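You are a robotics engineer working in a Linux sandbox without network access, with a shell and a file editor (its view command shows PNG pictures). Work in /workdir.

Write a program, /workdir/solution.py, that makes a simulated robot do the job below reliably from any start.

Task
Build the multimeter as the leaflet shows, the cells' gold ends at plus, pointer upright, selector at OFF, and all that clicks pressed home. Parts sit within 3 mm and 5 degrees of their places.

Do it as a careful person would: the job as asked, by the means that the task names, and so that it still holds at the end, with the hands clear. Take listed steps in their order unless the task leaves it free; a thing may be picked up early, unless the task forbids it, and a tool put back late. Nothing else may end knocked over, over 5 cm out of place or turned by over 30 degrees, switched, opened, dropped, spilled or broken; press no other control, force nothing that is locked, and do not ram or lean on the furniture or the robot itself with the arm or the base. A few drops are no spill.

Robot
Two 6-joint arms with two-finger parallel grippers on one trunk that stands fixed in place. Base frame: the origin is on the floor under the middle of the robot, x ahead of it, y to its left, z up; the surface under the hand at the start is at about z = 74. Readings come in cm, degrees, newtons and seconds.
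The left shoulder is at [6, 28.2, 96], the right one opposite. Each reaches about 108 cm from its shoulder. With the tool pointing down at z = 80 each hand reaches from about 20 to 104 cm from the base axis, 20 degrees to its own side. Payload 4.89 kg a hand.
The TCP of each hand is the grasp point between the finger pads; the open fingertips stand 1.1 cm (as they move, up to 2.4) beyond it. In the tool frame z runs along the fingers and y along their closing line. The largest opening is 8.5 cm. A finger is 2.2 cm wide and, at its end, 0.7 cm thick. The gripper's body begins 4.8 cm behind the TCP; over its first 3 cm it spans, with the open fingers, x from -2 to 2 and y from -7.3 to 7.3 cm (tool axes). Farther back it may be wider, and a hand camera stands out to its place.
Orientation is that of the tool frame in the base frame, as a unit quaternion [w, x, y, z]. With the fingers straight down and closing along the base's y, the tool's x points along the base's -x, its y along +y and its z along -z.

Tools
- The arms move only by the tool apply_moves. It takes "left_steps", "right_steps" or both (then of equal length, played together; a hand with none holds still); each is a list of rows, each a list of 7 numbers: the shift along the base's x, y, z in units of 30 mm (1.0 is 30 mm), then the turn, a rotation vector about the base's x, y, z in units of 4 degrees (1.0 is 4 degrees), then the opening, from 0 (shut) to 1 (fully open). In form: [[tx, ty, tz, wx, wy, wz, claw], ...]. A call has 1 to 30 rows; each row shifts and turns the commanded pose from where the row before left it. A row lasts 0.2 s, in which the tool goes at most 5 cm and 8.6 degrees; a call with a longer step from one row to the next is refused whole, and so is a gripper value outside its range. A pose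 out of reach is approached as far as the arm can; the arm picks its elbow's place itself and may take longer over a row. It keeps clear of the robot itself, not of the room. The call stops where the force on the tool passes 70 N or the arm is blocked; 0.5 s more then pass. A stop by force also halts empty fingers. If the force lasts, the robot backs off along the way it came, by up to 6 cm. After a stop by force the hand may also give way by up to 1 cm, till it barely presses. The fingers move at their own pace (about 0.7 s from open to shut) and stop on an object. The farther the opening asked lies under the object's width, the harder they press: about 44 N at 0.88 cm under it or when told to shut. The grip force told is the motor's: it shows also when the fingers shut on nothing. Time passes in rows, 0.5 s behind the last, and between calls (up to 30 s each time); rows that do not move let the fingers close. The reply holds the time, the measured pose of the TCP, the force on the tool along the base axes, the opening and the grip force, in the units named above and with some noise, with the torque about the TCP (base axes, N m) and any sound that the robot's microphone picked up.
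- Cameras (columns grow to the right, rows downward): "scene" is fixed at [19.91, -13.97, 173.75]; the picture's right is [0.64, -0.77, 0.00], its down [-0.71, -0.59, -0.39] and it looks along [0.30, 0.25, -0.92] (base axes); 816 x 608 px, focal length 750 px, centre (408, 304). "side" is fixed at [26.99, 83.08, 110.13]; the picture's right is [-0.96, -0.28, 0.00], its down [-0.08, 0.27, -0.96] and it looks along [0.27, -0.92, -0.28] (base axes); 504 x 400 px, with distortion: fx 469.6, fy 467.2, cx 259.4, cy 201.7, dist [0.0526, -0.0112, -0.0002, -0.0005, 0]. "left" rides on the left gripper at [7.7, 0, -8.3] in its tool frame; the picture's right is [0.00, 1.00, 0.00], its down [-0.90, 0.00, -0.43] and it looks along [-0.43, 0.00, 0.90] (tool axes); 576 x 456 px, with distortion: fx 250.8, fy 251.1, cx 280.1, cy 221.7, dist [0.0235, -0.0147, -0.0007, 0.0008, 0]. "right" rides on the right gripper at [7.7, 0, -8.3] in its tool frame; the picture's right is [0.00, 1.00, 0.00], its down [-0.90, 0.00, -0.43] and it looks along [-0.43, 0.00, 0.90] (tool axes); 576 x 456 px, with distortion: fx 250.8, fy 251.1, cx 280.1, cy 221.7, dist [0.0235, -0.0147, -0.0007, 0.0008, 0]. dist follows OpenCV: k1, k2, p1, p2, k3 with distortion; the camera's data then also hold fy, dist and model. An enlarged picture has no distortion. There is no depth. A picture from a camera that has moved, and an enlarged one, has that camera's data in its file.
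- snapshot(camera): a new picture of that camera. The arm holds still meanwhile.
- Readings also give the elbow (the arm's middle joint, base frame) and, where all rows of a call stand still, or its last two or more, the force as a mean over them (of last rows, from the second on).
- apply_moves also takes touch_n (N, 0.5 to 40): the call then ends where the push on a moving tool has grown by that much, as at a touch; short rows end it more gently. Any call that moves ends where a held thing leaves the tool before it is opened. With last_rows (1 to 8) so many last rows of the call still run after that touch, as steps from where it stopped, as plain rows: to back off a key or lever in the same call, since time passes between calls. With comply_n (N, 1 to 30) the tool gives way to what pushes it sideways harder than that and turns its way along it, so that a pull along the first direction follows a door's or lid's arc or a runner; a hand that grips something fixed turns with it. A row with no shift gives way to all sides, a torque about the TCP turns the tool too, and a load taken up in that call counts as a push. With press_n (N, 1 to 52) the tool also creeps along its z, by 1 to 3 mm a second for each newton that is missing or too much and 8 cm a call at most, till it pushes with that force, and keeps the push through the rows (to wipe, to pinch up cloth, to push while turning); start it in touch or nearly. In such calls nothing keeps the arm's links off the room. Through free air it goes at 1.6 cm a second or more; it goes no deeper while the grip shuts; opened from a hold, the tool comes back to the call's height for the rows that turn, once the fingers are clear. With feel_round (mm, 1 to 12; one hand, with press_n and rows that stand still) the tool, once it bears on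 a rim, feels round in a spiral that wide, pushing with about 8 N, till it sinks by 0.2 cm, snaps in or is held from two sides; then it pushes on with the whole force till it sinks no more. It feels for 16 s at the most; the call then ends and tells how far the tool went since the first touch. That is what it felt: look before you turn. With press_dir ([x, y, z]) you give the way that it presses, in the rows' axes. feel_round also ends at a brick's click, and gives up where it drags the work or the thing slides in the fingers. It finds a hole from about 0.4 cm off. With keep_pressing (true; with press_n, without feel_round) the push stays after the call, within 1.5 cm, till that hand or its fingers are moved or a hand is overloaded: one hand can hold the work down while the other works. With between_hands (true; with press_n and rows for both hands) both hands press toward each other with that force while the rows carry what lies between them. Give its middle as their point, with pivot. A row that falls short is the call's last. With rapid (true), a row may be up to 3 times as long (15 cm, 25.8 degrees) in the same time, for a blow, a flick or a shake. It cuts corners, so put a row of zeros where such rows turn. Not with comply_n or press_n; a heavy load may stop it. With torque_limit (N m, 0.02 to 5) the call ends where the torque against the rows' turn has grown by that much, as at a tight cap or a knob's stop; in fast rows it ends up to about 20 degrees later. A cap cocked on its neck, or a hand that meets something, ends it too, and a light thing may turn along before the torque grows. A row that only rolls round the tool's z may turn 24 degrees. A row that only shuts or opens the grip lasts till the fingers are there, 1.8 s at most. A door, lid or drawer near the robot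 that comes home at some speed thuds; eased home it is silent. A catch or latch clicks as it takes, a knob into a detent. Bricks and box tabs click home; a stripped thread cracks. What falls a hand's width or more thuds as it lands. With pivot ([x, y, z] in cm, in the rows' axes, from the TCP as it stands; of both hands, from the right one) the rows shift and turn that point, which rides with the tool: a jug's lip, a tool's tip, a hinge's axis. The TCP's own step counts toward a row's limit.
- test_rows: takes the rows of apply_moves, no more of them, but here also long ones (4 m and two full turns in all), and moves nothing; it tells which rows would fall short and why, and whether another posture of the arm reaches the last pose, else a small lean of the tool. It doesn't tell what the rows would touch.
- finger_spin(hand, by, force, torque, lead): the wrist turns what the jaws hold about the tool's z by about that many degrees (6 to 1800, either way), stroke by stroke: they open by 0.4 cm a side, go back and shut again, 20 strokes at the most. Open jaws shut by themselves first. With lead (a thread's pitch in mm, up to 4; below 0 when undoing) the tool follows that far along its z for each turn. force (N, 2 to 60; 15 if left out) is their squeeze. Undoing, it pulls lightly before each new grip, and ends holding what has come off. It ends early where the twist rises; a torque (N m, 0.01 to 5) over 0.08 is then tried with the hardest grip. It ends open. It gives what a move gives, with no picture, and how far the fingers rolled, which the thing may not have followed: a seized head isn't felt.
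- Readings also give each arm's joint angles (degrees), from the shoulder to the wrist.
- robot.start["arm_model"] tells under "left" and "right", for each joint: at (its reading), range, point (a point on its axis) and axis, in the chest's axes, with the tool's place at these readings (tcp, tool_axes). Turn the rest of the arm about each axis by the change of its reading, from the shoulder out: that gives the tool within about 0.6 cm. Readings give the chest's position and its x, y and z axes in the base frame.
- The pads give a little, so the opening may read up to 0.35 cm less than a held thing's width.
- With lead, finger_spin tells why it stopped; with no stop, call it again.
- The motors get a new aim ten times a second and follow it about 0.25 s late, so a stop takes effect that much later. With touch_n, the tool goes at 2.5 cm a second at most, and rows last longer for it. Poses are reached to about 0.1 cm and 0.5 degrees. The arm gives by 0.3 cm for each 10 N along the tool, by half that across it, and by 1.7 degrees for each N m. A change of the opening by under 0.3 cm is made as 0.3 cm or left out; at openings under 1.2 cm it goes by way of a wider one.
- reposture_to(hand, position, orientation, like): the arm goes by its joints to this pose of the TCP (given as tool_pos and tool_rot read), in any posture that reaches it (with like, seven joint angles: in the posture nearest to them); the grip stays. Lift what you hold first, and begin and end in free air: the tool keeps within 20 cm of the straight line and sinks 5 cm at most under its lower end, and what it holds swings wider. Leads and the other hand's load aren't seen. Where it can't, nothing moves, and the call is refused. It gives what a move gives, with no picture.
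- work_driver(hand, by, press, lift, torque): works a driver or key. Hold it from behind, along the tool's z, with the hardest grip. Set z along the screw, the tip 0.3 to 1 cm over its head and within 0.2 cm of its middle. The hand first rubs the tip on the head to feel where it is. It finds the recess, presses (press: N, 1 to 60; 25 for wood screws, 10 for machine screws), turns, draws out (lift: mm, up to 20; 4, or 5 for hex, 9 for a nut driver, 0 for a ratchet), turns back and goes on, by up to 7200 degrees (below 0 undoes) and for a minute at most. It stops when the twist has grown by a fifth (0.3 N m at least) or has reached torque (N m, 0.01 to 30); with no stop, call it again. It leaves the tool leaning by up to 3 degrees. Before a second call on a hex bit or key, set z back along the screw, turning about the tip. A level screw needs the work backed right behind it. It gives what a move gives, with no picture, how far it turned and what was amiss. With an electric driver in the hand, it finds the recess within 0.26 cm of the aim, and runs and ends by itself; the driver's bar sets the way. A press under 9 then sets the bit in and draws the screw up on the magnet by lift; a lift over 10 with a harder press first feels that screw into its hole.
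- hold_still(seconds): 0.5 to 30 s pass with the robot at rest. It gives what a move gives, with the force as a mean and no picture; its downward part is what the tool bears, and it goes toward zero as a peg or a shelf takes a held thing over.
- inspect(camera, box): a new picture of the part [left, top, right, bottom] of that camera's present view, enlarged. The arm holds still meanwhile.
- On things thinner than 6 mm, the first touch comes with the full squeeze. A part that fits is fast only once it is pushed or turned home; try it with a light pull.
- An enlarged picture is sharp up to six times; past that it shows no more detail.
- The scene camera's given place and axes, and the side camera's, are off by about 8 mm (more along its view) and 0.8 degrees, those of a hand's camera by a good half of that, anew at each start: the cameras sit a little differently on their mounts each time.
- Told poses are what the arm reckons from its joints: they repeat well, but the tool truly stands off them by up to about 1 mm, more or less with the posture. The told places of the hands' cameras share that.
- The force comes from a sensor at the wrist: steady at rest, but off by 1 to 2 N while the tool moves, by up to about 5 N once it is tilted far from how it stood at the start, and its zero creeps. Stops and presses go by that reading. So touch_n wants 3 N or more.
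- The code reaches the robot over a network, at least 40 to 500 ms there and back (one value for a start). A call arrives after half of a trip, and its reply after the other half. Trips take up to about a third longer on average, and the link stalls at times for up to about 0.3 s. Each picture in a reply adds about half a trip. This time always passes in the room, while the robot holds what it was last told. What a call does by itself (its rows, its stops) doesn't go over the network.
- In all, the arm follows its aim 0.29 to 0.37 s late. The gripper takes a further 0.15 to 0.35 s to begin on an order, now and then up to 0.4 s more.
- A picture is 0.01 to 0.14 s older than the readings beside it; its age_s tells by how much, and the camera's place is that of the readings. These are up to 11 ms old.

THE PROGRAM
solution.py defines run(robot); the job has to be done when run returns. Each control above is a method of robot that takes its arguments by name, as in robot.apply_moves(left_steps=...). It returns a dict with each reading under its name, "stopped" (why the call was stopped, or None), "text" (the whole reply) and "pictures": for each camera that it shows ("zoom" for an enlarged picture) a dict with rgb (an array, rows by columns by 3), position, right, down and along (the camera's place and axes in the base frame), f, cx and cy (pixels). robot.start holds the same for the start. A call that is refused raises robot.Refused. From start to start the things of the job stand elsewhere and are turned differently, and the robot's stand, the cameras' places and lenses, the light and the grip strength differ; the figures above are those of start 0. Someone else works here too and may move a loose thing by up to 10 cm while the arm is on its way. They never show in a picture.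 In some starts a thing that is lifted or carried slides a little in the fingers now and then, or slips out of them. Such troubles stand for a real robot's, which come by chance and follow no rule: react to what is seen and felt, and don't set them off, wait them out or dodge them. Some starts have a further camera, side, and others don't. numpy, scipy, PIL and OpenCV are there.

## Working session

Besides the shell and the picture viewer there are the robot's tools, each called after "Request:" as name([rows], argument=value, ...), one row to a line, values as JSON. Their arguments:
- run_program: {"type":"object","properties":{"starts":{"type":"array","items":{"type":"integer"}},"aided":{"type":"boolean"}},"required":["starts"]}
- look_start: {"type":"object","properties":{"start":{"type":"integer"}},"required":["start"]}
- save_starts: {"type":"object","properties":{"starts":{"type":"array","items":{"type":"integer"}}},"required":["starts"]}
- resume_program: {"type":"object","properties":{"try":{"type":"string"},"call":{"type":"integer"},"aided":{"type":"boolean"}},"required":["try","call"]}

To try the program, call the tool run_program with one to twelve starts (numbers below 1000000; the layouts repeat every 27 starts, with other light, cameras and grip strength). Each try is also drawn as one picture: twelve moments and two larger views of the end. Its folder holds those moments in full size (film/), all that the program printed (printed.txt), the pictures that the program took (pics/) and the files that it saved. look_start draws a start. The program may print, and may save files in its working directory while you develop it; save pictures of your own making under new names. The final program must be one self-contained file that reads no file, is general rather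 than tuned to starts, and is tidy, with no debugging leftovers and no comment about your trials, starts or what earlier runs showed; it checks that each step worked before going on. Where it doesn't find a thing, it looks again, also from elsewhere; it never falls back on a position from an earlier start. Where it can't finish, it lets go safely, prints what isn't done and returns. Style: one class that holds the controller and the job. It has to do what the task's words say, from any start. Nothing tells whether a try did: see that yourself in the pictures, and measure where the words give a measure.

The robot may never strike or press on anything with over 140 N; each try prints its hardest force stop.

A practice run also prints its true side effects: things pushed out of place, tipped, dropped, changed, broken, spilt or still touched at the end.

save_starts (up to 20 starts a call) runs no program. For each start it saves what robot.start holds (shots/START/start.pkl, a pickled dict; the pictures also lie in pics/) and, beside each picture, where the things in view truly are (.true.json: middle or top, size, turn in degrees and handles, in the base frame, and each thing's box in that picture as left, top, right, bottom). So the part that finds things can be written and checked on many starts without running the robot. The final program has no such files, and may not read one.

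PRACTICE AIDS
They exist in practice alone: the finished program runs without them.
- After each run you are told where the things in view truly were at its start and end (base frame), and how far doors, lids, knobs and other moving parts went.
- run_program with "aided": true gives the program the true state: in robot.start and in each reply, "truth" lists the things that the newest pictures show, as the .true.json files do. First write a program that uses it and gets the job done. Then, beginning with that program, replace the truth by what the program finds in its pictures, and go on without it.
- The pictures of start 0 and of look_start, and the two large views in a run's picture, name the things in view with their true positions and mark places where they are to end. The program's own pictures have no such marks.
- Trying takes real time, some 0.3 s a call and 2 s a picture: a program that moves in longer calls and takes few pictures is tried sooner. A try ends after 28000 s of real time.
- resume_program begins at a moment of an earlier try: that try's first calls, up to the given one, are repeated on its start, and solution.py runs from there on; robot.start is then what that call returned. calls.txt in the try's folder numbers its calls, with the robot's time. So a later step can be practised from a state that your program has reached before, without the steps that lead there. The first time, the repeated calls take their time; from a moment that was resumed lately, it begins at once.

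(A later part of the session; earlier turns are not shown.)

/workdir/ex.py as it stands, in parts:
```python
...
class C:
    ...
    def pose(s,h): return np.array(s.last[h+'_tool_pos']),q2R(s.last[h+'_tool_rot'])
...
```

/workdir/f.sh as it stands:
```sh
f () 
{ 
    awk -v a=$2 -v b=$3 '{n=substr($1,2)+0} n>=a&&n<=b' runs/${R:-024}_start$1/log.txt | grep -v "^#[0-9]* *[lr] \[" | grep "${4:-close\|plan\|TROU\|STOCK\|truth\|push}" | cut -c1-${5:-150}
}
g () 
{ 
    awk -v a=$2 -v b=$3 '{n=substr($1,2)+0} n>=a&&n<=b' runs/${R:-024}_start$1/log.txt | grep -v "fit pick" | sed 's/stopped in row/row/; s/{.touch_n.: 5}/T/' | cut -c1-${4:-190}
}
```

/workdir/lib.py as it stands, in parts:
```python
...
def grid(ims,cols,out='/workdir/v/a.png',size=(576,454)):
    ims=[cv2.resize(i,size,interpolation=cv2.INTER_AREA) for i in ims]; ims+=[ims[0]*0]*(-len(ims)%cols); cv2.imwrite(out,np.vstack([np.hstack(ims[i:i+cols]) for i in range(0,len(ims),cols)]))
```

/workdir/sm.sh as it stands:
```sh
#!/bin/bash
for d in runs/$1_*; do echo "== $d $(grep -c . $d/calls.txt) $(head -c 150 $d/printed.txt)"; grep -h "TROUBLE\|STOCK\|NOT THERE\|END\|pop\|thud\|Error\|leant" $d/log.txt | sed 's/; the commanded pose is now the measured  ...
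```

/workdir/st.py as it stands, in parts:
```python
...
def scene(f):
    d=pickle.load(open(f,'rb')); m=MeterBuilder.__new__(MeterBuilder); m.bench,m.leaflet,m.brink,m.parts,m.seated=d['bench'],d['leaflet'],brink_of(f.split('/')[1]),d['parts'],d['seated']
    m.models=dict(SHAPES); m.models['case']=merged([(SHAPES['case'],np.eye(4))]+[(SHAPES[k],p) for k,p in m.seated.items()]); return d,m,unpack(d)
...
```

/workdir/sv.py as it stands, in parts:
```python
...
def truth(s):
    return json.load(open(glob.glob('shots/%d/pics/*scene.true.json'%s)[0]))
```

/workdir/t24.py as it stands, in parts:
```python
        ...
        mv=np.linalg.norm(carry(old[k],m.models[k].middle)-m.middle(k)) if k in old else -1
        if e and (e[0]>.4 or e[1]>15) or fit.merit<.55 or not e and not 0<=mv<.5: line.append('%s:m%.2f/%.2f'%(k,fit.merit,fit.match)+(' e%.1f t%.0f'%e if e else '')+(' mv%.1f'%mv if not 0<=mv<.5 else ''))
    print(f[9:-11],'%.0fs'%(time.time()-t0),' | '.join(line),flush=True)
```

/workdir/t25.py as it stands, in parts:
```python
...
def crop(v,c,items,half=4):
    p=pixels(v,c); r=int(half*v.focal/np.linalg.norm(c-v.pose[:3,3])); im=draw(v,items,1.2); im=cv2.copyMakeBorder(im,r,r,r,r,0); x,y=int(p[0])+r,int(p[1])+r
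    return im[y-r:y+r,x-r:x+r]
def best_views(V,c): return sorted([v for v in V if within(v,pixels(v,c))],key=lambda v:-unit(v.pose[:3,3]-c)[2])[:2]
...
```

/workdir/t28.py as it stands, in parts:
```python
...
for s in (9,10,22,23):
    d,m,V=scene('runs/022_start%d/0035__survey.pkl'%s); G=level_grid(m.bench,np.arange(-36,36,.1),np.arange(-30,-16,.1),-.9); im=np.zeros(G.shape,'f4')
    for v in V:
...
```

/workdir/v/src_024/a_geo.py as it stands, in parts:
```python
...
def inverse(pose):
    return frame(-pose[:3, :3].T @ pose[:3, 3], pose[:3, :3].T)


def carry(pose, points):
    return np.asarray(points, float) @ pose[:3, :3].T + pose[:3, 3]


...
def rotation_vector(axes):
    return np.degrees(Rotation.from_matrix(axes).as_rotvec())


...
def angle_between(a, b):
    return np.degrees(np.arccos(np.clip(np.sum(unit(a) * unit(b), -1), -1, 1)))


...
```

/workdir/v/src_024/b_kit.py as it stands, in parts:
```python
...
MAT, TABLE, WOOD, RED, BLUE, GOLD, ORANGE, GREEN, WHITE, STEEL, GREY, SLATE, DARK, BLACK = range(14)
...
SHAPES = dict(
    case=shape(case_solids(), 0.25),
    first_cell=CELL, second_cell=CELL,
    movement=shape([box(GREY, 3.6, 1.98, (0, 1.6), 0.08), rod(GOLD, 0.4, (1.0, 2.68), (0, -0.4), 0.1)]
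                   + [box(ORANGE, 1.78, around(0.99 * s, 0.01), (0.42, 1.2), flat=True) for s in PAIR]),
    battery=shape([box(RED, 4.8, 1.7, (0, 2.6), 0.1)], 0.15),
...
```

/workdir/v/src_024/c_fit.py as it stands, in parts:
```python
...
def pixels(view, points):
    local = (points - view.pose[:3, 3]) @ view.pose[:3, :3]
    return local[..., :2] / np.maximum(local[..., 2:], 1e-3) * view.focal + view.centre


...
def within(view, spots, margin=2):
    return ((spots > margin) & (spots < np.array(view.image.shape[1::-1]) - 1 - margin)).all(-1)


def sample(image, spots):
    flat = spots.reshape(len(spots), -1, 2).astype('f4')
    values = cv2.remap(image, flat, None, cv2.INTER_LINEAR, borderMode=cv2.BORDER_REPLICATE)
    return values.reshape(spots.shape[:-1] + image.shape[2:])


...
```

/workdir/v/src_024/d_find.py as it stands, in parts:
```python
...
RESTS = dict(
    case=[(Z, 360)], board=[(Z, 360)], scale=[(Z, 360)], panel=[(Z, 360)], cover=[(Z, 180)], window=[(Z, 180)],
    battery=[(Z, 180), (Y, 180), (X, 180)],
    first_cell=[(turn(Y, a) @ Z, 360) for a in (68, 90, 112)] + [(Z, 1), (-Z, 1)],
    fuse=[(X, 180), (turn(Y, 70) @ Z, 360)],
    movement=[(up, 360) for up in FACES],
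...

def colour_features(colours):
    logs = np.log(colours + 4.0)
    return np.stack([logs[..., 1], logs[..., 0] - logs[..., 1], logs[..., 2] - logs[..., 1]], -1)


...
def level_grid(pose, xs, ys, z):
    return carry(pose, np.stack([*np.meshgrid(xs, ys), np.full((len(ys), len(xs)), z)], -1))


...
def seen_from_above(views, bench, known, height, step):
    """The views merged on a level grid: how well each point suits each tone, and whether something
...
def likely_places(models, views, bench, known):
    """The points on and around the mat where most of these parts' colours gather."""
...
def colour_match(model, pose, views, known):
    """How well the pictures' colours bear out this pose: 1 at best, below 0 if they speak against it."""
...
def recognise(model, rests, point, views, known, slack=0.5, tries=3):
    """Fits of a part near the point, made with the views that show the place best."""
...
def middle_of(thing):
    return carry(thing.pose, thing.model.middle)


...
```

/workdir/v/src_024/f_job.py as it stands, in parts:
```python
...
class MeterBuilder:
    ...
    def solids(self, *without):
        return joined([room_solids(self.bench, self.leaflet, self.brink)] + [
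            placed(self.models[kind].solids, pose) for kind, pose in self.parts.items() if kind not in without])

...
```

Request:
run_program(starts=[1,2,5,6,7,11,14,15,16,17,18,20], aided=true)

```text
start 1: the program ran to its end; ended at 1683 s after 936 calls; force stops 1, the hardest at 97 N; side effects: none; picture: runs/024_start1/film.png
truly, at the start (base frame, cm): meter case middle [44.1, -6.0, 76.3], turned -90.0 degrees; block battery middle [36.7, 9.8, 76.2], turned -122.0 degrees; switch rotor middle [56.8, -11.5, 75.5], turned -82.0 degrees; scale plate middle [46.8, 19.5, 76.3], turned -90.0 degrees; round cell middle [27.3, 24.2, 75.6], turned 173.0 degrees; round cell middle [30.1, 10.0, 76.5], turned -90.0 degrees; battery cover middle [53.6, 10.0, 77.0], turned -95.0 degrees; range board middle [39.4, 19.5, 77.8], turned -90.0 degrees; meter fuse middle [27.5, -24.4, 75.6], turned 129.0 degrees; buzzer middle [26.5, -7.4, 75.6], turned 116.0 degrees; zero trimmer middle [23.8, -24.8, 75.0], turned 144.0 degrees; range panel middle [43.1, -21.0, 76.5], turned -93.0 degrees; range selector middle [35.2, -36.7, 75.9], turned -70.0 degrees; zero wheel middle [28.4, -14.7, 75.6], turned -115.0 degrees; red jack middle [31.4, -32.2, 75.6], turned 31.0 degrees; black jack middle [31.7, -24.4, 75.6], turned 82.0 degrees
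truly, at the end (base frame, cm): meter case middle [44.8, -5.9, 76.3], turned -89.0 degrees; block battery middle [40.3, -6.0, 76.6], turned 91.0 degrees; switch rotor middle [44.8, -5.6, 77.0], turned 5.0 degrees; scale plate middle [50.4, -5.8, 77.2], turned -89.0 degrees; round cell middle [37.9, -3.3, 76.4], turned -89.0 degrees; round cell middle [38.0, -8.7, 76.4], turned -89.0 degrees; battery cover middle [39.2, -6.0, 77.5], turned -89.0 degrees; range board middle [44.8, -5.9, 77.8], turned -89.0 degrees; meter fuse middle [46.0, -2.3, 77.1], turned 91.0 degrees; buzzer middle [43.8, -2.8, 77.1], turned 117.0 degrees; zero trimmer middle [44.8, -8.6, 77.9], turned -88.0 degrees; range panel middle [44.8, -5.9, 76.9], turned -89.0 degrees; range selector middle [44.8, -5.6, 79.6], turned -89.0 degrees; zero wheel middle [44.8, -8.6, 79.2], turned -101.0 degrees; red jack middle [46.2, -10.5, 78.8], turned 141.0 degrees; black jack middle [43.6, -10.5, 78.8], turned 154.0 degrees

start 2: the program ran to its end; ended at 1502 s after 692 calls; force stops 0; side effects: none; picture: runs/024_start2/film.png
truly, at the start (base frame, cm): meter case middle [58.5, 0.4, 76.3], turned -88.0 degrees; block battery middle [55.5, 16.5, 76.2], turned 112.0 degrees; switch rotor middle [71.4, -5.3, 75.5], turned -173.0 degrees; scale plate middle [60.1, 26.0, 76.3], turned -88.0 degrees; round cell middle [40.0, 18.9, 75.6], turned -70.0 degrees; round cell middle [42.7, 11.0, 75.8], turned -95.0 degrees; battery cover middle [66.6, 14.4, 77.0], turned -8.0 degrees; range board middle [52.7, 25.7, 77.8], turned -88.0 degrees; meter fuse middle [45.3, -8.0, 75.2], turned 53.0 degrees; buzzer middle [61.0, -9.0, 75.6], turned 1.0 degrees; zero trimmer middle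 [44.9, 0.3, 75.6], turned -175.0 degrees; range panel middle [55.2, -15.3, 76.5], turned 180.0 degrees; range selector middle [52.1, -25.5, 75.9], turned 127.0 degrees; zero wheel middle [39.0, -27.2, 74.7], turned 45.0 degrees; red jack middle [57.1, -30.7, 75.6], turned 42.0 degrees; black jack middle [70.4, -26.8, 75.6], turned -132.0 degrees
truly, at the end (base frame, cm): meter case middle [58.8, 0.3, 76.3], turned -88.0 degrees; block battery middle [54.3, 0.1, 76.6], turned 93.0 degrees; switch rotor middle [71.4, -5.3, 75.5], turned -173.0 degrees; scale plate middle [60.1, 26.0, 76.3], turned -88.0 degrees; round cell middle [51.8, 2.7, 76.4], turned -87.0 degrees; round cell middle [52.0, -2.7, 76.4], turned -88.0 degrees; battery cover middle [66.6, 14.4, 77.0], turned -8.0 degrees; range board middle [58.8, 0.3, 77.8], turned -88.0 degrees; meter fuse middle [45.3, -8.0, 75.2], turned 53.0 degrees; buzzer middle [57.7, 3.4, 77.1], turned 3.0 degrees; zero trimmer middle [58.9, -2.4, 77.9], turned 91.0 degrees; range panel middle [55.2, -15.3, 76.5], turned 180.0 degrees; range selector middle [52.2, -25.5, 75.9], turned 127.0 degrees; zero wheel middle [39.0, -27.2, 74.7], turned 45.0 degrees; red jack middle [57.1, -30.7, 75.6], turned 96.0 degrees; black jack middle [70.3, -26.8, 75.6], turned -178.0 degrees
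Not done, because the part was not found: fuse, rotor, scale, pointer, panel, window, cover, red_jack, black_jack, wheel, selector

start 5: the program ran to its end; ended at 1587 s after 914 calls; force stops 0; side effects: none; picture: runs/024_start5/film.png
truly, at the start (base frame, cm): meter case middle [54.1, 0.6, 76.3], turned -89.0 degrees; block battery middle [46.3, 12.9, 76.2], turned -86.0 degrees; switch rotor middle [66.3, -29.1, 75.5], turned 48.0 degrees; scale plate middle [56.2, 26.1, 76.3], turned -89.0 degrees; round cell middle [38.6, 31.7, 75.6], turned 16.0 degrees; round cell middle [34.9, 15.3, 75.6], turned -94.0 degrees; battery cover middle [65.8, 18.4, 77.0], turned 95.0 degrees; range board middle [48.8, 26.0, 77.8], turned -89.0 degrees; meter fuse middle [33.9, -19.0, 74.3], turned -72.0 degrees; buzzer middle [34.1, -11.3, 74.7], turned 89.0 degrees; zero trimmer middle [52.2, -33.7, 74.7], turned -117.0 degrees; range panel middle [53.4, -14.4, 76.5], turned -92.0 degrees; range selector middle [53.6, -26.4, 75.9], turned 97.0 degrees; zero wheel middle [47.1, -18.8, 75.6], turned -132.0 degrees; red jack middle [37.3, 1.1, 75.6], turned 16.0 degrees; black jack middle [43.4, -6.7, 75.6], turned 24.0 degrees
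truly, at the end (base frame, cm): meter case middle [54.8, 0.7, 76.3], turned -88.0 degrees; block battery middle [50.3, 0.5, 76.7], turned -88.0 degrees; switch rotor middle [54.8, 1.0, 77.0], turned 129.0 degrees; scale plate middle [60.4, 0.8, 77.2], turned -88.0 degrees; round cell middle [48.1, -2.3, 76.4], turned -88.0 degrees; round cell middle [47.9, 3.1, 76.4], turned -88.0 degrees; battery cover middle [49.2, 0.4, 77.5], turned 92.0 degrees; range board middle [54.8, 0.7, 77.8], turned -88.0 degrees; meter fuse middle [55.9, 4.1, 77.1], turned -88.0 degrees; buzzer middle [53.7, 3.7, 77.1], turned -105.0 degrees; zero trimmer middle [54.9, -2.0, 77.9], turned -88.0 degrees; range panel middle [54.8, 0.7, 76.9], turned -88.0 degrees; range selector middle [54.8, 1.0, 79.6], turned -88.0 degrees; zero wheel middle [54.9, -2.0, 79.2], turned 142.0 degrees; red jack middle [56.3, -3.9, 78.8], turned 167.0 degrees; black jack middle [53.7, -4.0, 78.8], turned 172.0 degrees

start 6: the program ran to its end; ended at 2207 s after 1067 calls; force stops 0; side effects: none; picture: runs/024_start6/film.png
truly, at the start (base frame, cm): meter case middle [49.1, -1.0, 76.3], turned -90.0 degrees; block battery middle [43.1, 9.8, 76.2], turned -84.0 degrees; switch rotor middle [28.9, -17.3, 75.1], turned 18.0 degrees; scale plate middle [51.8, 24.5, 76.3], turned -90.0 degrees; round cell middle [34.0, 28.1, 75.6], turned -156.0 degrees; round cell middle [28.2, 14.0, 75.3], turned 3.0 degrees; battery cover middle [58.6, 15.0, 77.0], turned -95.0 degrees; range board middle [44.4, 24.5, 77.8], turned -90.0 degrees; meter fuse middle [29.9, -24.5, 75.2], turned 10.0 degrees; buzzer middle [61.4, 0.6, 75.6], turned 32.0 degrees; zero trimmer middle [42.7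, -13.5, 75.6], turned -134.0 degrees; range panel middle [48.1, -16.0, 76.5], turned -93.0 degrees; range selector middle [43.8, -29.9, 75.9], turned -57.0 degrees; zero wheel middle [54.7, -25.1, 75.6], turned -86.0 degrees; red jack middle [33.9, 1.5, 75.6], turned -110.0 degrees; black jack middle [30.3, -30.2, 75.6], turned 3.0 degrees
truly, at the end (base frame, cm): meter case middle [50.0, -0.8, 76.3], turned -90.0 degrees; block battery middle [45.5, -0.8, 76.6], turned -90.0 degrees; switch rotor middle [50.0, -0.5, 77.0], turned 8.0 degrees; scale plate middle [55.6, -0.7, 77.2], turned -89.0 degrees; round cell middle [43.1, 1.9, 76.4], turned -90.0 degrees; round cell middle [43.2, -3.5, 76.4], turned -90.0 degrees; battery cover middle [44.4, -0.8, 77.5], turned -90.0 degrees; range board middle [50.0, -0.8, 77.8], turned -90.0 degrees; meter fuse middle [51.2, 2.7, 77.1], turned -90.0 degrees; buzzer middle [49.0, 2.3, 77.1], turned 33.0 degrees; zero trimmer middle [50.0, -3.5, 77.9], turned -92.0 degrees; range panel middle [50.0, -0.8, 76.9], turned -90.0 degrees; range selector middle [50.0, -0.5, 79.6], turned -90.0 degrees; zero wheel middle [50.0, -3.5, 79.2], turned 4.0 degrees; red jack middle [51.3, -5.4, 78.8], turned -129.0 degrees; black jack middle [48.7, -5.4, 78.8], turned -151.0 degrees

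start 7: the program ran to its end; ended at 1773 s after 1041 calls; force stops 0; side effects: none; picture: runs/024_start7/film.png
truly, at the start (base frame, cm): meter case middle [53.0, 5.3, 76.3], turned -91.0 degrees; block battery middle [45.9, 15.4, 76.2], turned 25.0 degrees; switch rotor middle [33.9, -1.0, 75.5], turned -130.0 degrees; scale plate middle [56.1, 30.8, 76.3], turned -91.0 degrees; round cell middle [35.2, 39.3, 75.4], turned 101.0 degrees; round cell middle [39.1, 19.5, 76.5], turned 82.0 degrees; battery cover middle [63.9, 19.9, 77.0], turned -80.0 degrees; range board middle [48.7, 30.9, 77.8], turned -91.0 degrees; meter fuse middle [42.1, -22.3, 75.2], turned 83.0 degrees; buzzer middle [32.8, 24.9, 74.7], turned -90.0 degrees; zero trimmer middle [34.2, 4.2, 75.6], turned -110.0 degrees; range panel middle [51.7, -9.6, 76.5], turned -95.0 degrees; range selector middle [46.3, -19.6, 75.9], turned -37.0 degrees; zero wheel middle [64.7, 1.1, 75.6], turned -107.0 degrees; red jack middle [51.0, -26.5, 75.6], turned 134.0 degrees; black jack middle [61.5, -20.5, 75.6], turned 138.0 degrees
truly, at the end (base frame, cm): meter case middle [53.5, 5.5, 76.3], turned -90.0 degrees; block battery middle [49.0, 5.5, 76.6], turned 90.0 degrees; switch rotor middle [53.5, 5.8, 77.0], turned 140.0 degrees; scale plate middle [59.1, 5.5, 77.2], turned -90.0 degrees; round cell middle [46.7, 8.2, 76.4], turned -90.0 degrees; round cell middle [46.7, 2.8, 76.4], turned -89.0 degrees; battery cover middle [47.9, 5.5, 77.5], turned -90.0 degrees; range board middle [53.5, 5.5, 77.8], turned -90.0 degrees; meter fuse middle [54.7, 9.0, 77.1], turned 90.0 degrees; buzzer middle [52.5, 8.6, 77.1], turned 151.0 degrees; zero trimmer middle [53.5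, 2.8, 77.9], turned 180.0 degrees; range panel middle [53.5, 5.5, 76.9], turned -90.0 degrees; range selector middle [53.5, 5.8, 79.6], turned -90.0 degrees; zero wheel middle [53.5, 2.8, 79.2], turned 162.0 degrees; red jack middle [54.8, 0.9, 78.8], turned 161.0 degrees; black jack middle [52.2, 0.9, 78.8], turned 138.0 degrees

start 11: the program ran to its end; ended at 1476 s after 845 calls; force stops 0; side effects: none; picture: runs/024_start11/film.png
truly, at the start (base frame, cm): meter case middle [54.1, -1.0, 76.3], turned -89.0 degrees; block battery middle [44.6, 14.9, 76.2], turned 108.0 degrees; switch rotor middle [38.8, -5.7, 75.5], turned -31.0 degrees; scale plate middle [56.3, 24.5, 76.3], turned -89.0 degrees; round cell middle [35.2, 28.2, 75.6], turned -35.0 degrees; round cell middle [35.6, 10.9, 75.6], turned 120.0 degrees; battery cover middle [63.3, 15.2, 77.0], turned -94.0 degrees; range board middle [48.9, 24.4, 77.8], turned -89.0 degrees; meter fuse middle [39.4, 3.2, 75.2], turned 117.0 degrees; buzzer middle [45.6, -31.7, 75.6], turned 50.0 degrees; zero trimmer middle [61.4, -27.2, 75.6], turned -100.0 degrees; range panel middle [53.4, -16.0, 76.5], turned -92.0 degrees; range selector middle [53.6, -25.8, 75.9], turned 129.0 degrees; zero wheel middle [35.7, -10.8, 75.6], turned -76.0 degrees; red jack middle [42.9, -26.7, 75.6], turned 80.0 degrees; black jack middle [31.4, -14.6, 74.7], turned -125.0 degrees
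truly, at the end (base frame, cm): meter case middle [54.8, -1.0, 76.3], turned -89.0 degrees; block battery middle [50.3, -1.1, 76.6], turned 91.0 degrees; switch rotor middle [54.8, -0.7, 77.0], turned -102.0 degrees; scale plate middle [60.3, -0.9, 77.2], turned -89.0 degrees; round cell middle [47.8, 1.5, 76.4], turned -89.0 degrees; round cell middle [48.0, -3.8, 76.4], turned -89.0 degrees; battery cover middle [49.2, -1.1, 77.5], turned -89.0 degrees; range board middle [54.8, -1.0, 77.8], turned -89.0 degrees; meter fuse middle [55.9, 2.6, 77.1], turned 91.0 degrees; buzzer middle [53.7, 2.1, 77.1], turned 52.0 degrees; zero trimmer middle [54.8, -3.7, 77.9], turned 0.0 degrees; range panel middle [54.8, -1.0, 76.9], turned -89.0 degrees; range selector middle [54.7, -0.7, 79.6], turned -89.0 degrees; zero wheel middle [54.8, -3.7, 79.2], turned 16.0 degrees; red jack middle [56.2, -5.5, 78.8], turned 143.0 degrees; black jack middle [53.6, -5.6, 78.8], turned -32.0 degrees

start 14: the program ran to its end; ended at 1423 s after 741 calls; force stops 0; side effects: none; picture: runs/024_start14/film.png
truly, at the start (base frame, cm): meter case middle [44.1, -1.0, 76.3], turned -90.0 degrees; block battery middle [39.7, 9.1, 76.2], turned 76.0 degrees; switch rotor middle [34.9, -32.5, 75.5], turned 74.0 degrees; scale plate middle [46.8, 24.5, 76.3], turned -90.0 degrees; round cell middle [29.2, 18.6, 76.0], turned 155.0 degrees; round cell middle [27.8, 7.1, 75.6], turned 150.0 degrees; battery cover middle [53.6, 15.0, 77.0], turned -95.0 degrees; range board middle [39.4, 24.5, 77.8], turned -90.0 degrees; meter fuse middle [44.0, -33.5, 75.2], turned 173.0 degrees; buzzer middle [33.0, -1.1, 75.6], turned 148.0 degrees; zero trimmer middle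 [55.5, -24.2, 75.6], turned -4.0 degrees; range panel middle [40.4, -19.1, 76.5], turned 90.0 degrees; range selector middle [43.9, -28.4, 75.9], turned 0.0 degrees; zero wheel middle [23.3, -22.9, 74.7], turned 176.0 degrees; red jack middle [29.5, -11.3, 75.6], turned 13.0 degrees; black jack middle [26.3, -14.9, 75.6], turned 112.0 degrees
truly, at the end (base frame, cm): meter case middle [44.3, -1.0, 76.3], turned -90.0 degrees; block battery middle [39.8, -1.0, 76.6], turned 90.0 degrees; switch rotor middle [34.9, -32.5, 75.5], turned 74.0 degrees; scale plate middle [46.8, 24.5, 76.3], turned -90.0 degrees; round cell middle [37.4, 1.7, 76.4], turned -90.0 degrees; round cell middle [37.4, -3.7, 76.4], turned -91.0 degrees; battery cover middle [53.6, 15.0, 77.0], turned -95.0 degrees; range board middle [44.3, -1.0, 77.8], turned -90.0 degrees; meter fuse middle [44.0, -33.5, 75.2], turned 173.0 degrees; buzzer middle [43.3, 2.1, 77.1], turned 147.0 degrees; zero trimmer middle [44.3, -3.7, 77.9], turned -90.0 degrees; range panel middle [40.4, -19.1, 76.5], turned 90.0 degrees; range selector middle [43.9, -28.4, 75.9], turned 0.0 degrees; zero wheel middle [23.3, -22.9, 74.7], turned 176.0 degrees; red jack middle [29.5, -11.2, 75.6], turned 65.0 degrees; black jack middle [26.3, -14.9, 75.6], turned 112.0 degrees
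Not done, because the part was not found: fuse, rotor, scale, pointer, panel, window, cover, red_jack, black_jack, wheel, selector

start 15: the program ran to its end; ended at 1679 s after 953 calls; force stops 0; side effects: none; picture: runs/024_start15/film.png
truly, at the start (base frame, cm): meter case middle [52.5, -4.9, 76.3], turned -89.0 degrees; block battery middle [40.3, 3.7, 76.2], turned 99.0 degrees; switch rotor middle [38.2, -9.9, 75.5], turned -51.0 degrees; scale plate middle [54.7, 20.7, 76.3], turned -89.0 degrees; round cell middle [34.5, 21.2, 75.6], turned -54.0 degrees; round cell middle [34.6, 2.7, 75.6], turned -179.0 degrees; battery cover middle [61.7, 11.3, 77.0], turned -94.0 degrees; range board middle [47.3, 20.5, 77.8], turned -89.0 degrees; meter fuse middle [51.8, -33.1, 75.2], turned -160.0 degrees; buzzer middle [32.4, -21.6, 74.7], turned -86.0 degrees; zero trimmer middle [65.7, -10.3, 75.6], turned 26.0 degrees; range panel middle [51.8, -19.9, 76.5], turned -92.0 degrees; range selector middle [45.7, -28.9, 75.9], turned -96.0 degrees; zero wheel middle [61.9, -31.2, 75.6], turned 105.0 degrees; red jack middle [56.4, -36.8, 75.6], turned 148.0 degrees; black jack middle [65.2, -31.6, 75.6], turned -93.0 degrees
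truly, at the end (base frame, cm): meter case middle [53.0, -5.0, 76.3], turned -88.0 degrees; block battery middle [48.5, -5.2, 76.6], turned 92.0 degrees; switch rotor middle [53.0, -4.7, 77.0], turned 25.0 degrees; scale plate middle [58.6, -4.8, 77.2], turned -88.0 degrees; round cell middle [46.1, -2.5, 76.4], turned -88.0 degrees; round cell middle [46.2, -7.9, 76.4], turned -88.0 degrees; battery cover middle [47.4, -5.2, 77.5], turned -88.0 degrees; range board middle [53.0, -5.0, 77.8], turned -88.0 degrees; buzzer middle [51.9, -1.9, 77.1], turned 95.0 degrees; zero trimmer middle [53.1, -7.7, 77.9], turned -179.0 degrees; range panel middle [53.0, -5.0, 76.9], turned -88.0 degrees; range selector middle [53.0, -4.7, 79.6], turned -88.0 degrees; zero wheel middle [53.1, -7.7, 79.2], turned -162.0 degrees; red jack middle [54.4, -9.6, 78.8], turned -6.0 degrees; black jack middle [51.9, -9.6, 78.8], turned 170.0 degrees; meter movement middle [57.6, -4.9, 76.7], turned -88.0 degrees

start 16: the program ran to its end; ended at 1779 s after 900 calls; force stops 1, the hardest at 84 N; side effects: none; picture: runs/024_start16/film.png
truly, at the start (base frame, cm): meter case middle [48.1, -0.5, 76.3], turned -91.0 degrees; block battery middle [46.7, 15.2, 76.2], turned 72.0 degrees; switch rotor middle [33.2, -4.4, 75.5], turned -75.0 degrees; scale plate middle [51.4, 25.0, 76.3], turned -91.0 degrees; round cell middle [33.5, 27.5, 76.0], turned 1.0 degrees; round cell middle [31.9, 15.6, 75.6], turned -84.0 degrees; battery cover middle [58.0, 15.3, 77.0], turned -96.0 degrees; range board middle [44.0, 25.1, 77.8], turned -91.0 degrees; meter fuse middle [30.6, 6.9, 75.2], turned 166.0 degrees; buzzer middle [33.6, -10.1, 75.6], turned 90.0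 degrees; zero trimmer middle [50.7, -30.9, 75.6], turned -21.0 degrees; range panel middle [46.8, -15.5, 76.5], turned -95.0 degrees; range selector middle [56.3, -27.3, 75.9], turned -127.0 degrees; zero wheel middle [39.1, -25.6, 75.6], turned 42.0 degrees; red jack middle [28.3, -28.7, 75.6], turned 150.0 degrees; black jack middle [41.5, -31.8, 75.6], turned 94.0 degrees
truly, at the end (base frame, cm): meter case middle [48.8, -0.3, 76.3], turned -91.0 degrees; block battery middle [44.3, -0.2, 76.7], turned -91.0 degrees; switch rotor middle [48.8, 0.0, 77.0], turned -168.0 degrees; scale plate middle [54.4, -0.4, 77.2], turned -91.0 degrees; round cell middle [42.0, 2.5, 76.4], turned -91.0 degrees; round cell middle [41.9, -2.9, 76.4], turned -91.0 degrees; battery cover middle [43.2, -0.2, 77.5], turned -91.0 degrees; range board middle [48.8, -0.3, 77.8], turned -91.0 degrees; meter fuse middle [50.0, 3.1, 77.1], turned -91.0 degrees; buzzer middle [47.8, 2.8, 77.1], turned 91.0 degrees; zero trimmer middle [48.7, -3.0, 77.9], turned 180.0 degrees; range panel middle [48.8, -0.3, 76.9], turned -91.0 degrees; range selector middle [48.8, 0.0, 79.6], turned -90.0 degrees; zero wheel middle [48.7, -3.0, 79.2], turned 130.0 degrees; red jack middle [50.0, -4.9, 78.8], turned 143.0 degrees; black jack middle [47.4, -4.9, 78.8], turned 168.0 degrees

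start 17: the program ran to its end; ended at 1571 s after 873 calls; force stops 0; side effects: none; picture: runs/024_start17/film.png
truly, at the start (base frame, cm): meter case middle [49.3, -4.4, 76.3], turned -89.0 degrees; block battery middle [43.4, 12.8, 76.2], turned -12.0 degrees; switch rotor middle [29.6, -13.5, 75.2], turned 14.0 degrees; scale plate middle [51.7, 21.1, 76.3], turned -89.0 degrees; round cell middle [25.9, 15.3, 74.7], turned -98.0 degrees; round cell middle [32.1, 7.1, 75.6], turned 122.0 degrees; battery cover middle [58.6, 11.7, 77.0], turned -94.0 degrees; range board middle [44.3, 21.0, 77.8], turned -89.0 degrees; meter fuse middle [37.0, -32.2, 75.2], turned 118.0 degrees; buzzer middle [41.9, -27.5, 75.6], turned -137.0 degrees; zero trimmer middle [42.3, -14.3, 75.6], turned 16.0 degrees; range panel middle [48.5, -19.4, 76.5], turned -93.0 degrees; range selector middle [48.0, -35.0, 75.9], turned 87.0 degrees; zero wheel middle [57.8, -32.7, 75.6], turned -130.0 degrees; red jack middle [46.0, -39.6, 74.7], turned 124.0 degrees; black jack middle [63.0, -29.5, 75.6], turned -103.0 degrees
truly, at the end (base frame, cm): meter case middle [49.9, -4.3, 76.3], turned -89.0 degrees; block battery middle [45.4, -4.4, 76.7], turned 91.0 degrees; switch rotor middle [49.9, -4.1, 77.0], turned -92.0 degrees; scale plate middle [55.5, -4.2, 77.2], turned -89.0 degrees; round cell middle [43.0, -1.7, 76.4], turned -89.0 degrees; round cell middle [43.1, -7.1, 76.4], turned -89.0 degrees; battery cover middle [44.3, -4.4, 77.5], turned -89.0 degrees; range board middle [49.9, -4.3, 77.8], turned -89.0 degrees; meter fuse middle [51.1, -0.8, 77.1], turned 91.0 degrees; buzzer middle [48.9, -1.3, 77.1], turned -136.0 degrees; zero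 trimmer middle [50.0, -7.0, 77.9], turned -179.0 degrees; range panel middle [49.9, -4.3, 76.9], turned -89.0 degrees; range selector middle [49.9, -4.0, 79.6], turned -89.0 degrees; zero wheel middle [50.0, -7.0, 79.2], turned 141.0 degrees; red jack middle [51.3, -8.9, 78.8], turned 6.0 degrees; black jack middle [48.7, -9.0, 78.8], turned -115.0 degrees

start 18: the program ran to its end; ended at 1458 s after 866 calls; force stops 0; side effects: none; picture: runs/024_start18/film.png
truly, at the start (base frame, cm): meter case middle [44.1, 4.0, 76.3], turned -90.0 degrees; block battery middle [36.2, 13.3, 76.2], turned -174.0 degrees; switch rotor middle [35.4, -28.1, 75.5], turned -2.0 degrees; scale plate middle [46.8, 29.5, 76.3], turned -90.0 degrees; round cell middle [27.8, 34.2, 75.6], turned -137.0 degrees; round cell middle [25.9, 25.9, 75.6], turned -54.0 degrees; battery cover middle [53.6, 20.0, 77.0], turned -95.0 degrees; range board middle [39.4, 29.5, 77.8], turned -90.0 degrees; meter fuse middle [22.0, 16.3, 74.3], turned -114.0 degrees; buzzer middle [23.1, 21.0, 74.7], turned 167.0 degrees; zero trimmer middle [43.7, -28.8, 75.6], turned -75.0 degrees; range panel middle [43.1, -11.0, 76.5], turned -93.0 degrees; range selector middle [50.0, -21.4, 75.9], turned -174.0 degrees; zero wheel middle [37.1, -19.9, 75.6], turned -94.0 degrees; red jack middle [22.2, -13.6, 74.7], turned -111.0 degrees; black jack middle [27.3, -4.4, 75.6], turned -72.0 degrees
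truly, at the end (base frame, cm): meter case middle [44.7, 4.0, 76.3], turned -90.0 degrees; block battery middle [40.1, 4.0, 76.6], turned 91.0 degrees; switch rotor middle [44.7, 4.3, 77.0], turned 79.0 degrees; scale plate middle [50.2, 4.0, 77.2], turned -90.0 degrees; round cell middle [37.8, 1.3, 76.4], turned -90.0 degrees; round cell middle [37.8, 6.7, 76.4], turned -90.0 degrees; battery cover middle [39.1, 4.0, 77.5], turned -90.0 degrees; range board middle [44.7, 4.0, 77.8], turned -90.0 degrees; meter fuse middle [45.9, 7.4, 77.1], turned 90.0 degrees; buzzer middle [43.7, 7.1, 77.1], turned 138.0 degrees; zero trimmer middle [44.7, 1.3, 77.9], turned 0.0 degrees; range panel middle [44.7, 4.0, 76.9], turned -90.0 degrees; range selector middle [44.7, 4.3, 79.6], turned -90.0 degrees; zero wheel middle [44.7, 1.3, 79.2], turned -4.0 degrees; red jack middle [46.0, -0.6, 78.8], turned -152.0 degrees; black jack middle [43.4, -0.6, 78.8], turned 139.0 degrees

start 20: the program ran to its end; ended at 1975 s after 925 calls; force stops 0; side effects: none; picture: runs/024_start20/film.png
truly, at the start (base frame, cm): meter case middle [48.4, -0.2, 76.3], turned -90.0 degrees; block battery middle [43.9, 10.4, 76.2], turned 86.0 degrees; switch rotor middle [37.7, -28.7, 75.5], turned 91.0 degrees; scale plate middle [51.1, 25.3, 76.3], turned -90.0 degrees; round cell middle [29.3, 21.7, 75.6], turned -140.0 degrees; round cell middle [29.3, 16.3, 75.6], turned 179.0 degrees; battery cover middle [57.9, 15.7, 77.0], turned -95.0 degrees; range board middle [43.7, 25.3, 77.8], turned -90.0 degrees; meter fuse middle [26.9, -31.8, 74.3], turned 106.0 degrees; buzzer middle [59.2, -13.5, 75.6], turned -135.0 degrees; zero trimmer middle [52.7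, -12.3, 75.6], turned 24.0 degrees; range panel middle [47.4, -15.2, 76.5], turned -94.0 degrees; range selector middle [59.5, -24.1, 75.9], turned -167.0 degrees; zero wheel middle [42.2, -19.3, 75.6], turned -175.0 degrees; red jack middle [33.9, -32.9, 75.6], turned -14.0 degrees; black jack middle [54.4, -16.6, 75.6], turned -87.0 degrees
truly, at the end (base frame, cm): meter case middle [49.1, -0.2, 76.3], turned -90.0 degrees; block battery middle [44.6, -0.3, 76.7], turned 90.0 degrees; switch rotor middle [49.1, 0.1, 77.0], turned 161.0 degrees; scale plate middle [54.7, -0.2, 77.2], turned -90.0 degrees; round cell middle [42.2, -3.0, 76.4], turned -90.0 degrees; round cell middle [42.2, 2.4, 76.4], turned -90.0 degrees; battery cover middle [43.5, -0.3, 77.5], turned -90.0 degrees; range board middle [49.1, -0.2, 77.8], turned -90.0 degrees; meter fuse middle [50.3, 3.2, 77.1], turned -90.0 degrees; buzzer middle [48.1, 2.8, 77.1], turned -164.0 degrees; zero trimmer middle [49.1, -2.9, 77.9], turned 180.0 degrees; range panel middle [49.1, -0.2, 76.9], turned -90.0 degrees; range selector middle [49.1, 0.1, 79.6], turned -90.0 degrees; zero wheel middle [49.1, -2.9, 79.2], turned -85.0 degrees; red jack middle [50.4, -4.8, 78.8], turned -160.0 degrees; black jack middle [47.8, -4.9, 78.8], turned -93.0 degrees
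```

```bash
cd /workdir; sed -i 's/022_start/${R:-024}_start/' f.sh; ./sm.sh 024 170 9
```

```text
== runs/024_start1 936 
#389   TROUBLE fuse something is in the way of the fingers ['pick']
#613   TROUBLE panel the part left the fingers ['insert', 'travel', 'follow']
#936 END seated 18 t 1682.8
== runs/024_start11 845 
#845 END seated 18 t 1476.3
== runs/024_start14 741 Not done, because the part was not found: fuse, rotor, scale, pointer, panel, window, cover, red_jack, black_jack, wheel, selector
#164   TROUBLE movement the part left the fingers ['insert', 'travel', 'follow']
#173   close movement moved [-2.64  1.05 -0.58] tilt 90 merit -0.06 match 0.26  NOT THERE
#433   STOCK ['fuse'] moved {'rotor': array([ 0.01, -0.03,  1.2 ])}
#449   STOCK ['fuse', 'rotor'] moved {}
#449   TROUBLE fuse the part was not found ['locate']
#465   STOCK ['fuse'] moved {}
#481   STOCK ['fuse', 'rotor'] moved {}
#481   TROUBLE fuse the part was not found ['locate']
#497   STOCK ['fuse'] moved {}
== runs/024_start15 953 
#725   close red_jack moved [-0.99 -1.2  -0.05] tilt 90 merit -0.27 match 0.31  NOT THERE
#731   close red_jack moved [-4.5  -1.18 -0.05] tilt 90 merit -0.30 match 0.26  NOT THERE
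#745   STOCK [] moved {}
#953 END seated 18 t 1679.1
== runs/024_start16 900 
#579   TROUBLE panel the part is not where it was ['pick']
#586   close panel moved [ 0.82 -3.6  -0.01] tilt 0 merit -0.06 match 0.15  NOT THERE
#900 END seated 18 t 1778.8
== runs/024_start17 873 
#384   TROUBLE fuse something is in the way of the fingers ['pick']
#873 END seated 18 t 1570.8
== runs/024_start18 866 
#138   TROUBLE movement the part is not where it was ['pick']
#145   close movement moved [ 0.  0. -0.] tilt 90 merit -0.50 match 0.00  NOT THERE
#151   close movement moved [-4.97  2.05  0.81] tilt 90 merit 0.13 match 0.47  NOT THERE
#165   STOCK [] moved {}
#866 END seated 18 t 1457.7
== runs/024_start2 692 Not done, because the part was not found: fuse, rotor, scale, pointer, panel, window, cover, red_jack, black_jack, wheel, selector
#384   STOCK ['fuse'] moved {}
#400   TROUBLE fuse the part was not found ['locate']
#416   STOCK ['fuse'] moved {}
#432   TROUBLE fuse the part was not found ['locate']
#448   STOCK ['fuse'] moved {}
#464   TROUBLE fuse the part was not found ['locate']
#480   STOCK ['fuse'] moved {}
#496   TROUBLE fuse the part was not found ['locate']
#512   STOCK ['fuse'] moved {}
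== runs/024_start20 925 
#400   TROUBLE fuse no free way for the left hand ['pick', 'travel']
#925 END seated 18 t 1974.4
== runs/024_start5 914 
#603   TROUBLE panel the part does not go home []
#914 END seated 18 t 1586.8
== runs/024_start6 1067 
#80   TROUBLE first_cell the part does not go home []
#166   TROUBLE movement the part left the fingers ['insert', 'travel', 'follow']
#217   close battery moved [-1.62 -1.87  1.09] tilt 90 merit -0.44 match 0.07  NOT THERE
#314   STOCK ['trimmer'] moved {}
#330   TROUBLE trimmer the part was not found ['locate']
#346   STOCK ['trimmer'] moved {}
#362   STOCK [] moved {}
#556   TROUBLE rotor the part left the fingers ['insert', 'travel', 'follow']
#713   TROUBLE panel the part does not go home []
== runs/024_start7 1041 
#434   TROUBLE buzzer the part does not go home []
#490   STOCK ['fuse'] moved {}
#506   STOCK [] moved {}
#768   TROUBLE cover the part left the fingers ['pick', 'rise', 'rise']
#892   TROUBLE black_jack no free way for the left hand ['insert', 'travel']
#987     {'press_n': 38} l [53.55, 2.75, 82.25] F[-5.6, 4.2, 37.5] w0.0/37.8 ['heard: pop']
#1041 END seated 18 t 1773.0
```

```bash
cd /workdir; grep -h "ready" runs/024*/log.txt | cut -c1-100 | grep -v "\[\]"; for s in 1 16; do grep -n "force on the tool\|blocked" runs/024_start$s/log.txt | grep -v TOUCH | cut -c1-250; done; cat > t29.py <<'EOF'
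from t25 import *
ims=[]
for s,n,k in[(2,'meter fuse','fuse'),(14,'meter fuse','fuse'),(7,'meter fuse','fuse'),(6,'zero trimmer','trimmer')]:
    d,m,V=scene('runs/024_start%d/0035__survey.pkl'%s); c=np.array([t for t in truth(s)['things'] if t['name']==n][0]['centre']); m.parts.pop(k,None); known=m.solids()
    print(s,k,carry(inverse(m.bench),c)); W=best_views(V,c); ims+=[crop(v,c,[],3) for v in (W*2)[:2]]
    ab=seen_from_above(V,m.bench,known,.6,.2); i,j=np.unravel_index(np.linalg.norm(ab.points-c,axis=2).argmin(),ab.strange.shape)
    ims+=[(255*np.dstack([ab.strange,ab.suits[...,SHAPES[k].bulk.tone],ab.suits[...,STEEL]])[i-15:i+15,j-15:j+15]).astype('u1').repeat(9,0).repeat(9,1)]
    print('  places',[(carry(inverse(m.bench),p)[:2].round(0).tolist()) for p in likely_places({k:SHAPES[k]},V,m.bench,known)])
    print('  at truth',['%.2f/%.2f'%(f.merit,f.match) for f in recognise(SHAPES[k],RESTS[k],c,V,known)])
    print('  features',[(colour_features(sample(v.image,pixels(v,c[None,None])))-v.white)[0,0] for v in W])
grid(ims,6,size=(260,260))
EOF
export OMP_NUM_THREADS=1; python3 t29.py
```

```text
#35 ready; bench [44.1  -0.97 74.95] missing ['fuse']
#35 ready; bench [58.43  0.43 74.94] missing ['fuse']
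#35 ready; bench [49.12 -0.97 74.96] missing ['trimmer']
#35 ready; bench [52.88  5.3  74.96] missing ['fuse']
99:#185     {'press_n': 52} l [48.87, -6.06, 79.34] F[-0.2, -0.5, 0.8] w1.33/1.0 ['stops so far: 1, the hardest at 97 N', 'stopped in row 5 (left hand): the force on the tool passed its limit at 97 N (the readings are from after the stop)']
102:#193     {'press_n': 52} l [52.83, -0.57, 79.32] F[-1.1, 0.6, 4.5] w1.27/0.1 ['stops so far: 1, the hardest at 84 N', 'stopped in row 5 (left hand): the force on the tool passed its limit at 84 N (the readings are from after the stop)']
2 fuse [  7.888 -13.461   0.259]
  places [[-33.0, -22.0], [-31.0, -22.0], [-27.0, -22.0]]
  at truth ['0.74/0.67', '0.76/0.71', '0.22/0.42']
  features [array([ 0.169, -0.077,  0.165], dtype=float32)]
14 fuse [32.527 -0.16   0.253]
  places [[32.0, -1.0], [33.0, 1.0], [16.0, -5.0]]
  at truth ['0.11/0.52', '0.21/0.48', '0.13/0.50']
  features [array([ 0.079, -0.072,  0.147], dtype=float32), array([ 0.079, -0.076,  0.138], dtype=float32)]
7 fuse [ 27.743 -10.403   0.244]
  places [[27.0, -22.0], [43.0, -22.0], [30.0, -22.0]]
  at truth ['0.72/0.62', '0.71/0.62', '0.71/0.67']
  features [array([ 0.149, -0.076,  0.17 ], dtype=float32)]
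6 trimmer [12.525 -6.423  0.644]
  places [[12.0, -6.0], [13.0, -6.0]]
  at truth ['0.18/0.36', '0.10/0.33', '0.24/0.37']
  features [array([-0.169, -0.078,  0.161], dtype=float32), array([ 0.167, -0.061,  0.14 ], dtype=float32)]
```

View /workdir/v/a.png

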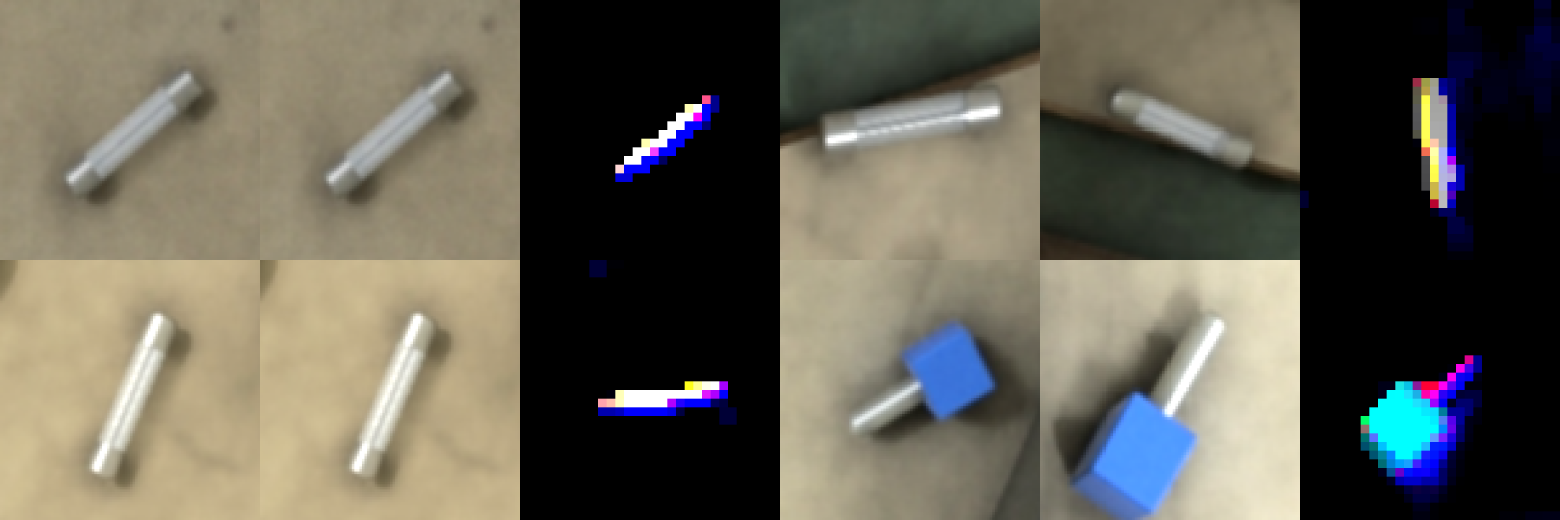

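```bash
cd /workdir; . ./f.sh; g 1 176 192 170; echo; g 16 186 200 170; cat > t30.py <<'EOF'
from t25 import *
ims=[]
for s in (2,7):
    d,m,V=scene('runs/024_start%d/0035__survey.pkl'%s); r=inverse(m.bench)@m.brink; print(s,'brink',r[1,3],rotation_vector(r[:3,:3])[2])
    G=level_grid(m.bench,np.arange(-43,43,.1),np.arange(-28,-16,.1),-.9); im=np.zeros(G.shape,'f4')
    for v in V:
        sp=pixels(v,G); w=within(v,sp); im[w]=sample(v.image,sp)[w]
    im[np.abs(carry(inverse(m.brink),G)[...,1])<.05]=(255,0,0); ims.append(im[::-1,:,::-1].astype('u1'))
    ab=seen_from_above(V,m.bench,m.solids(),.6,.2); ims.append((255*np.dstack([ab.strange,ab.suits[...,WHITE],ab.suits[...,STEEL]])[:50][::-1]).astype('u1'))
grid(ims,2,size=(780,110)); top=cv2.imread('v/a.png'); ims=[]
for s,n,k in[(14,'meter fuse','fuse'),(6,'zero trimmer','trimmer')]:
    d,m,V=scene('runs/024_start%d/0035__survey.pkl'%s); c=np.array([t for t in truth(s)['things'] if t['name']==n][0]['centre']); m.parts.pop(k,None); known=m.solids()
    for f in recognise(SHAPES[k],RESTS[k],c,V,known,.5,8):
        print(s,'%.2f/%.2f colour %.2f'%(f.merit,f.match,colour_match(f.model,f.pose,f.views,known)),middle_of(f)-c,'tilt %.0f'%angle_between(f.pose[:3,2],Z))
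    f=recognise(SHAPES[k],RESTS[k],c,V,known)[0]
    ims+=[crop(v,c,[(f.model,f.pose),(SHAPES['bench'],m.bench)]+[(SHAPES[q],p) for q,p in m.parts.items()],4) for v in (f.views*3)[:3]]
grid(ims,6,size=(260,260)); cv2.imwrite('v/a.png',np.vstack([top,cv2.imread('v/a.png')]))
EOF
export OMP_NUM_THREADS=1; python3 t30.py
```

```text
#176   fit sight [[ 0.01 -0.02 -0.01] [ 0.  0. -0.] m0.76 n484] [[-0.01 -0.01 -0.  ] [ 0.5 -0.4 -0.2] m0.98 n255] off seat [-0.01  0.01  0.13] [ 0.2 -0.2 -0.5]
#177      l [48.87, -6.13, 82.2] F[-0.2, 0.4, 0.0] w1.33/0.0 
#180     T l [48.79, -6.01, 79.47] F[-0.3, 0.0, 1.2] w1.33/0.0 ['row 11 (left hand): TOUCH']
#181     T l [48.8, -6.03, 79.47] F[-0.1, 0.1, 1.3] w1.33/0.2 ['row 6 (left hand): TOUCH']
#182     {'press_n': 14} l [48.81, -6.06, 79.44] F[-2.5, 1.7, 14.0] w1.33/0.3 
#182   push movement tips 14 0.14 -> 0.11 
#183     {'press_n': 26} l [48.83, -6.06, 79.42] F[-5.4, 1.7, 25.4] w1.33/0.7 
#183   push movement tips 26 0.11 -> 0.09 
#184     {'press_n': 38} l [48.81, -6.08, 79.3] F[-8.0, 4.3, 37.2] w1.36/2.9 ['heard: snap']
#184   push movement tips 38 0.09 -> -0.03 CLICK
#185     {'press_n': 52} l [48.87, -6.06, 79.34] F[-0.2, -0.5, 0.8] w1.33/1.0 ['stops so far: 1, the hardest at 97 N', 'row 5 (left hand): the force on the tool passed it
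#185   push movement tips 52 -0.03 -> 0.01 CLICK
#186      l [48.96, -6.0, 81.75] F[0.1, -0.3, -0.4] w1.29/0.1 ['stops so far: 1, the hardest at 97 N']
#187      l [48.95, -5.98, 81.87] F[0.0, 0.1, -0.4] w5.0/0.1 ['stops so far: 1, the hardest at 97 N']
#189   fit sight [[-0.02  0.08 -0.02] [0.  0.  0.2] m0.72 n577] [[-0.04  0.07 -0.01] [-0.6  0.5 -0.5] m0.96 n276] off seat [-0.01 -0.01 -0.01] [-0.6  0.5 -0.7]
#189 ===== battery t 353.7 cpu 61
#191      r [39.37, -44.89, 104.89] F[-0.1, 0.6, -0.2] w8.5/0.1 ['stops so far: 1, the hardest at 97 N']

#188     T l [52.72, -0.65, 79.45] F[0.8, 0.0, 0.6] w1.33/0.0 ['row 13 (left hand): TOUCH']
#189     T l [52.69, -0.64, 79.45] F[0.3, 0.4, 0.4] w1.33/0.0 ['row 6 (left hand): TOUCH']
#190     {'press_n': 14} l [52.7, -0.67, 79.42] F[-2.3, 2.3, 13.9] w1.33/0.5 
#190   push movement tips 14 0.10 -> 0.07 
#191     {'press_n': 26} l [52.71, -0.68, 79.4] F[-4.4, 2.2, 24.9] w1.33/0.3 
#191   push movement tips 26 0.07 -> 0.05 
#192     {'press_n': 38} l [52.71, -0.7, 79.29] F[-6.6, 4.0, 38.9] w1.35/2.0 ['heard: snap']
#192   push movement tips 38 0.05 -> -0.06 CLICK
#193     {'press_n': 52} l [52.83, -0.57, 79.32] F[-1.1, 0.6, 4.5] w1.27/0.1 ['stops so far: 1, the hardest at 84 N', 'row 5 (left hand): the force on the tool passed its
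#193   push movement tips 52 -0.06 -> -0.03 CLICK
#194      l [52.78, -0.66, 81.74] F[0.2, 0.3, -1.2] w1.27/0.1 ['stops so far: 1, the hardest at 84 N']
#195      l [52.77, -0.67, 81.74] F[0.1, 0.8, -1.2] w4.99/0.1 ['stops so far: 1, the hardest at 84 N']
#197   fit sight [[-0.02  0.07  0.  ] [-0.   0.  -0.1] m0.74 n620] [[-0.01  0.05 -0.  ] [-1.5 -0.1 -0.2] m0.96 n260] off seat [-0.01 -0.02  0.02] [-1.5 -0.1 -0.1]
#197 ===== battery t 416.8 cpu 73
#199      r [42.28, -39.37, 104.88] F[0.2, -0.3, -0.2] w8.53/0.2 ['stops so far: 1, the hardest at 84 N']
2 brink -23.20991115486207 -2.069243307567708
7 brink -22.617676033862136 0.874297269322481
14 0.11/0.52 colour -0.31 [ 0.028 -0.141  0.558] tilt 74
14 0.21/0.48 colour -0.05 [ 0.063 -0.012  0.564] tilt 72
14 0.13/0.50 colour -0.24 [ 0.033 -0.083  0.042] tilt 91
6 0.18/0.36 colour 0.01 [0.072 0.129 0.244] tilt 114
6 0.10/0.33 colour -0.12 [-0.139  0.166  0.662] tilt 61
6 0.24/0.37 colour 0.12 [-0.121  0.103  0.07 ] tilt 86
6 -0.05/0.26 colour -0.37 [0.195 0.414 1.024] tilt 29
6 0.08/0.39 colour -0.24 [0.699 0.753 0.76 ] tilt 2
```

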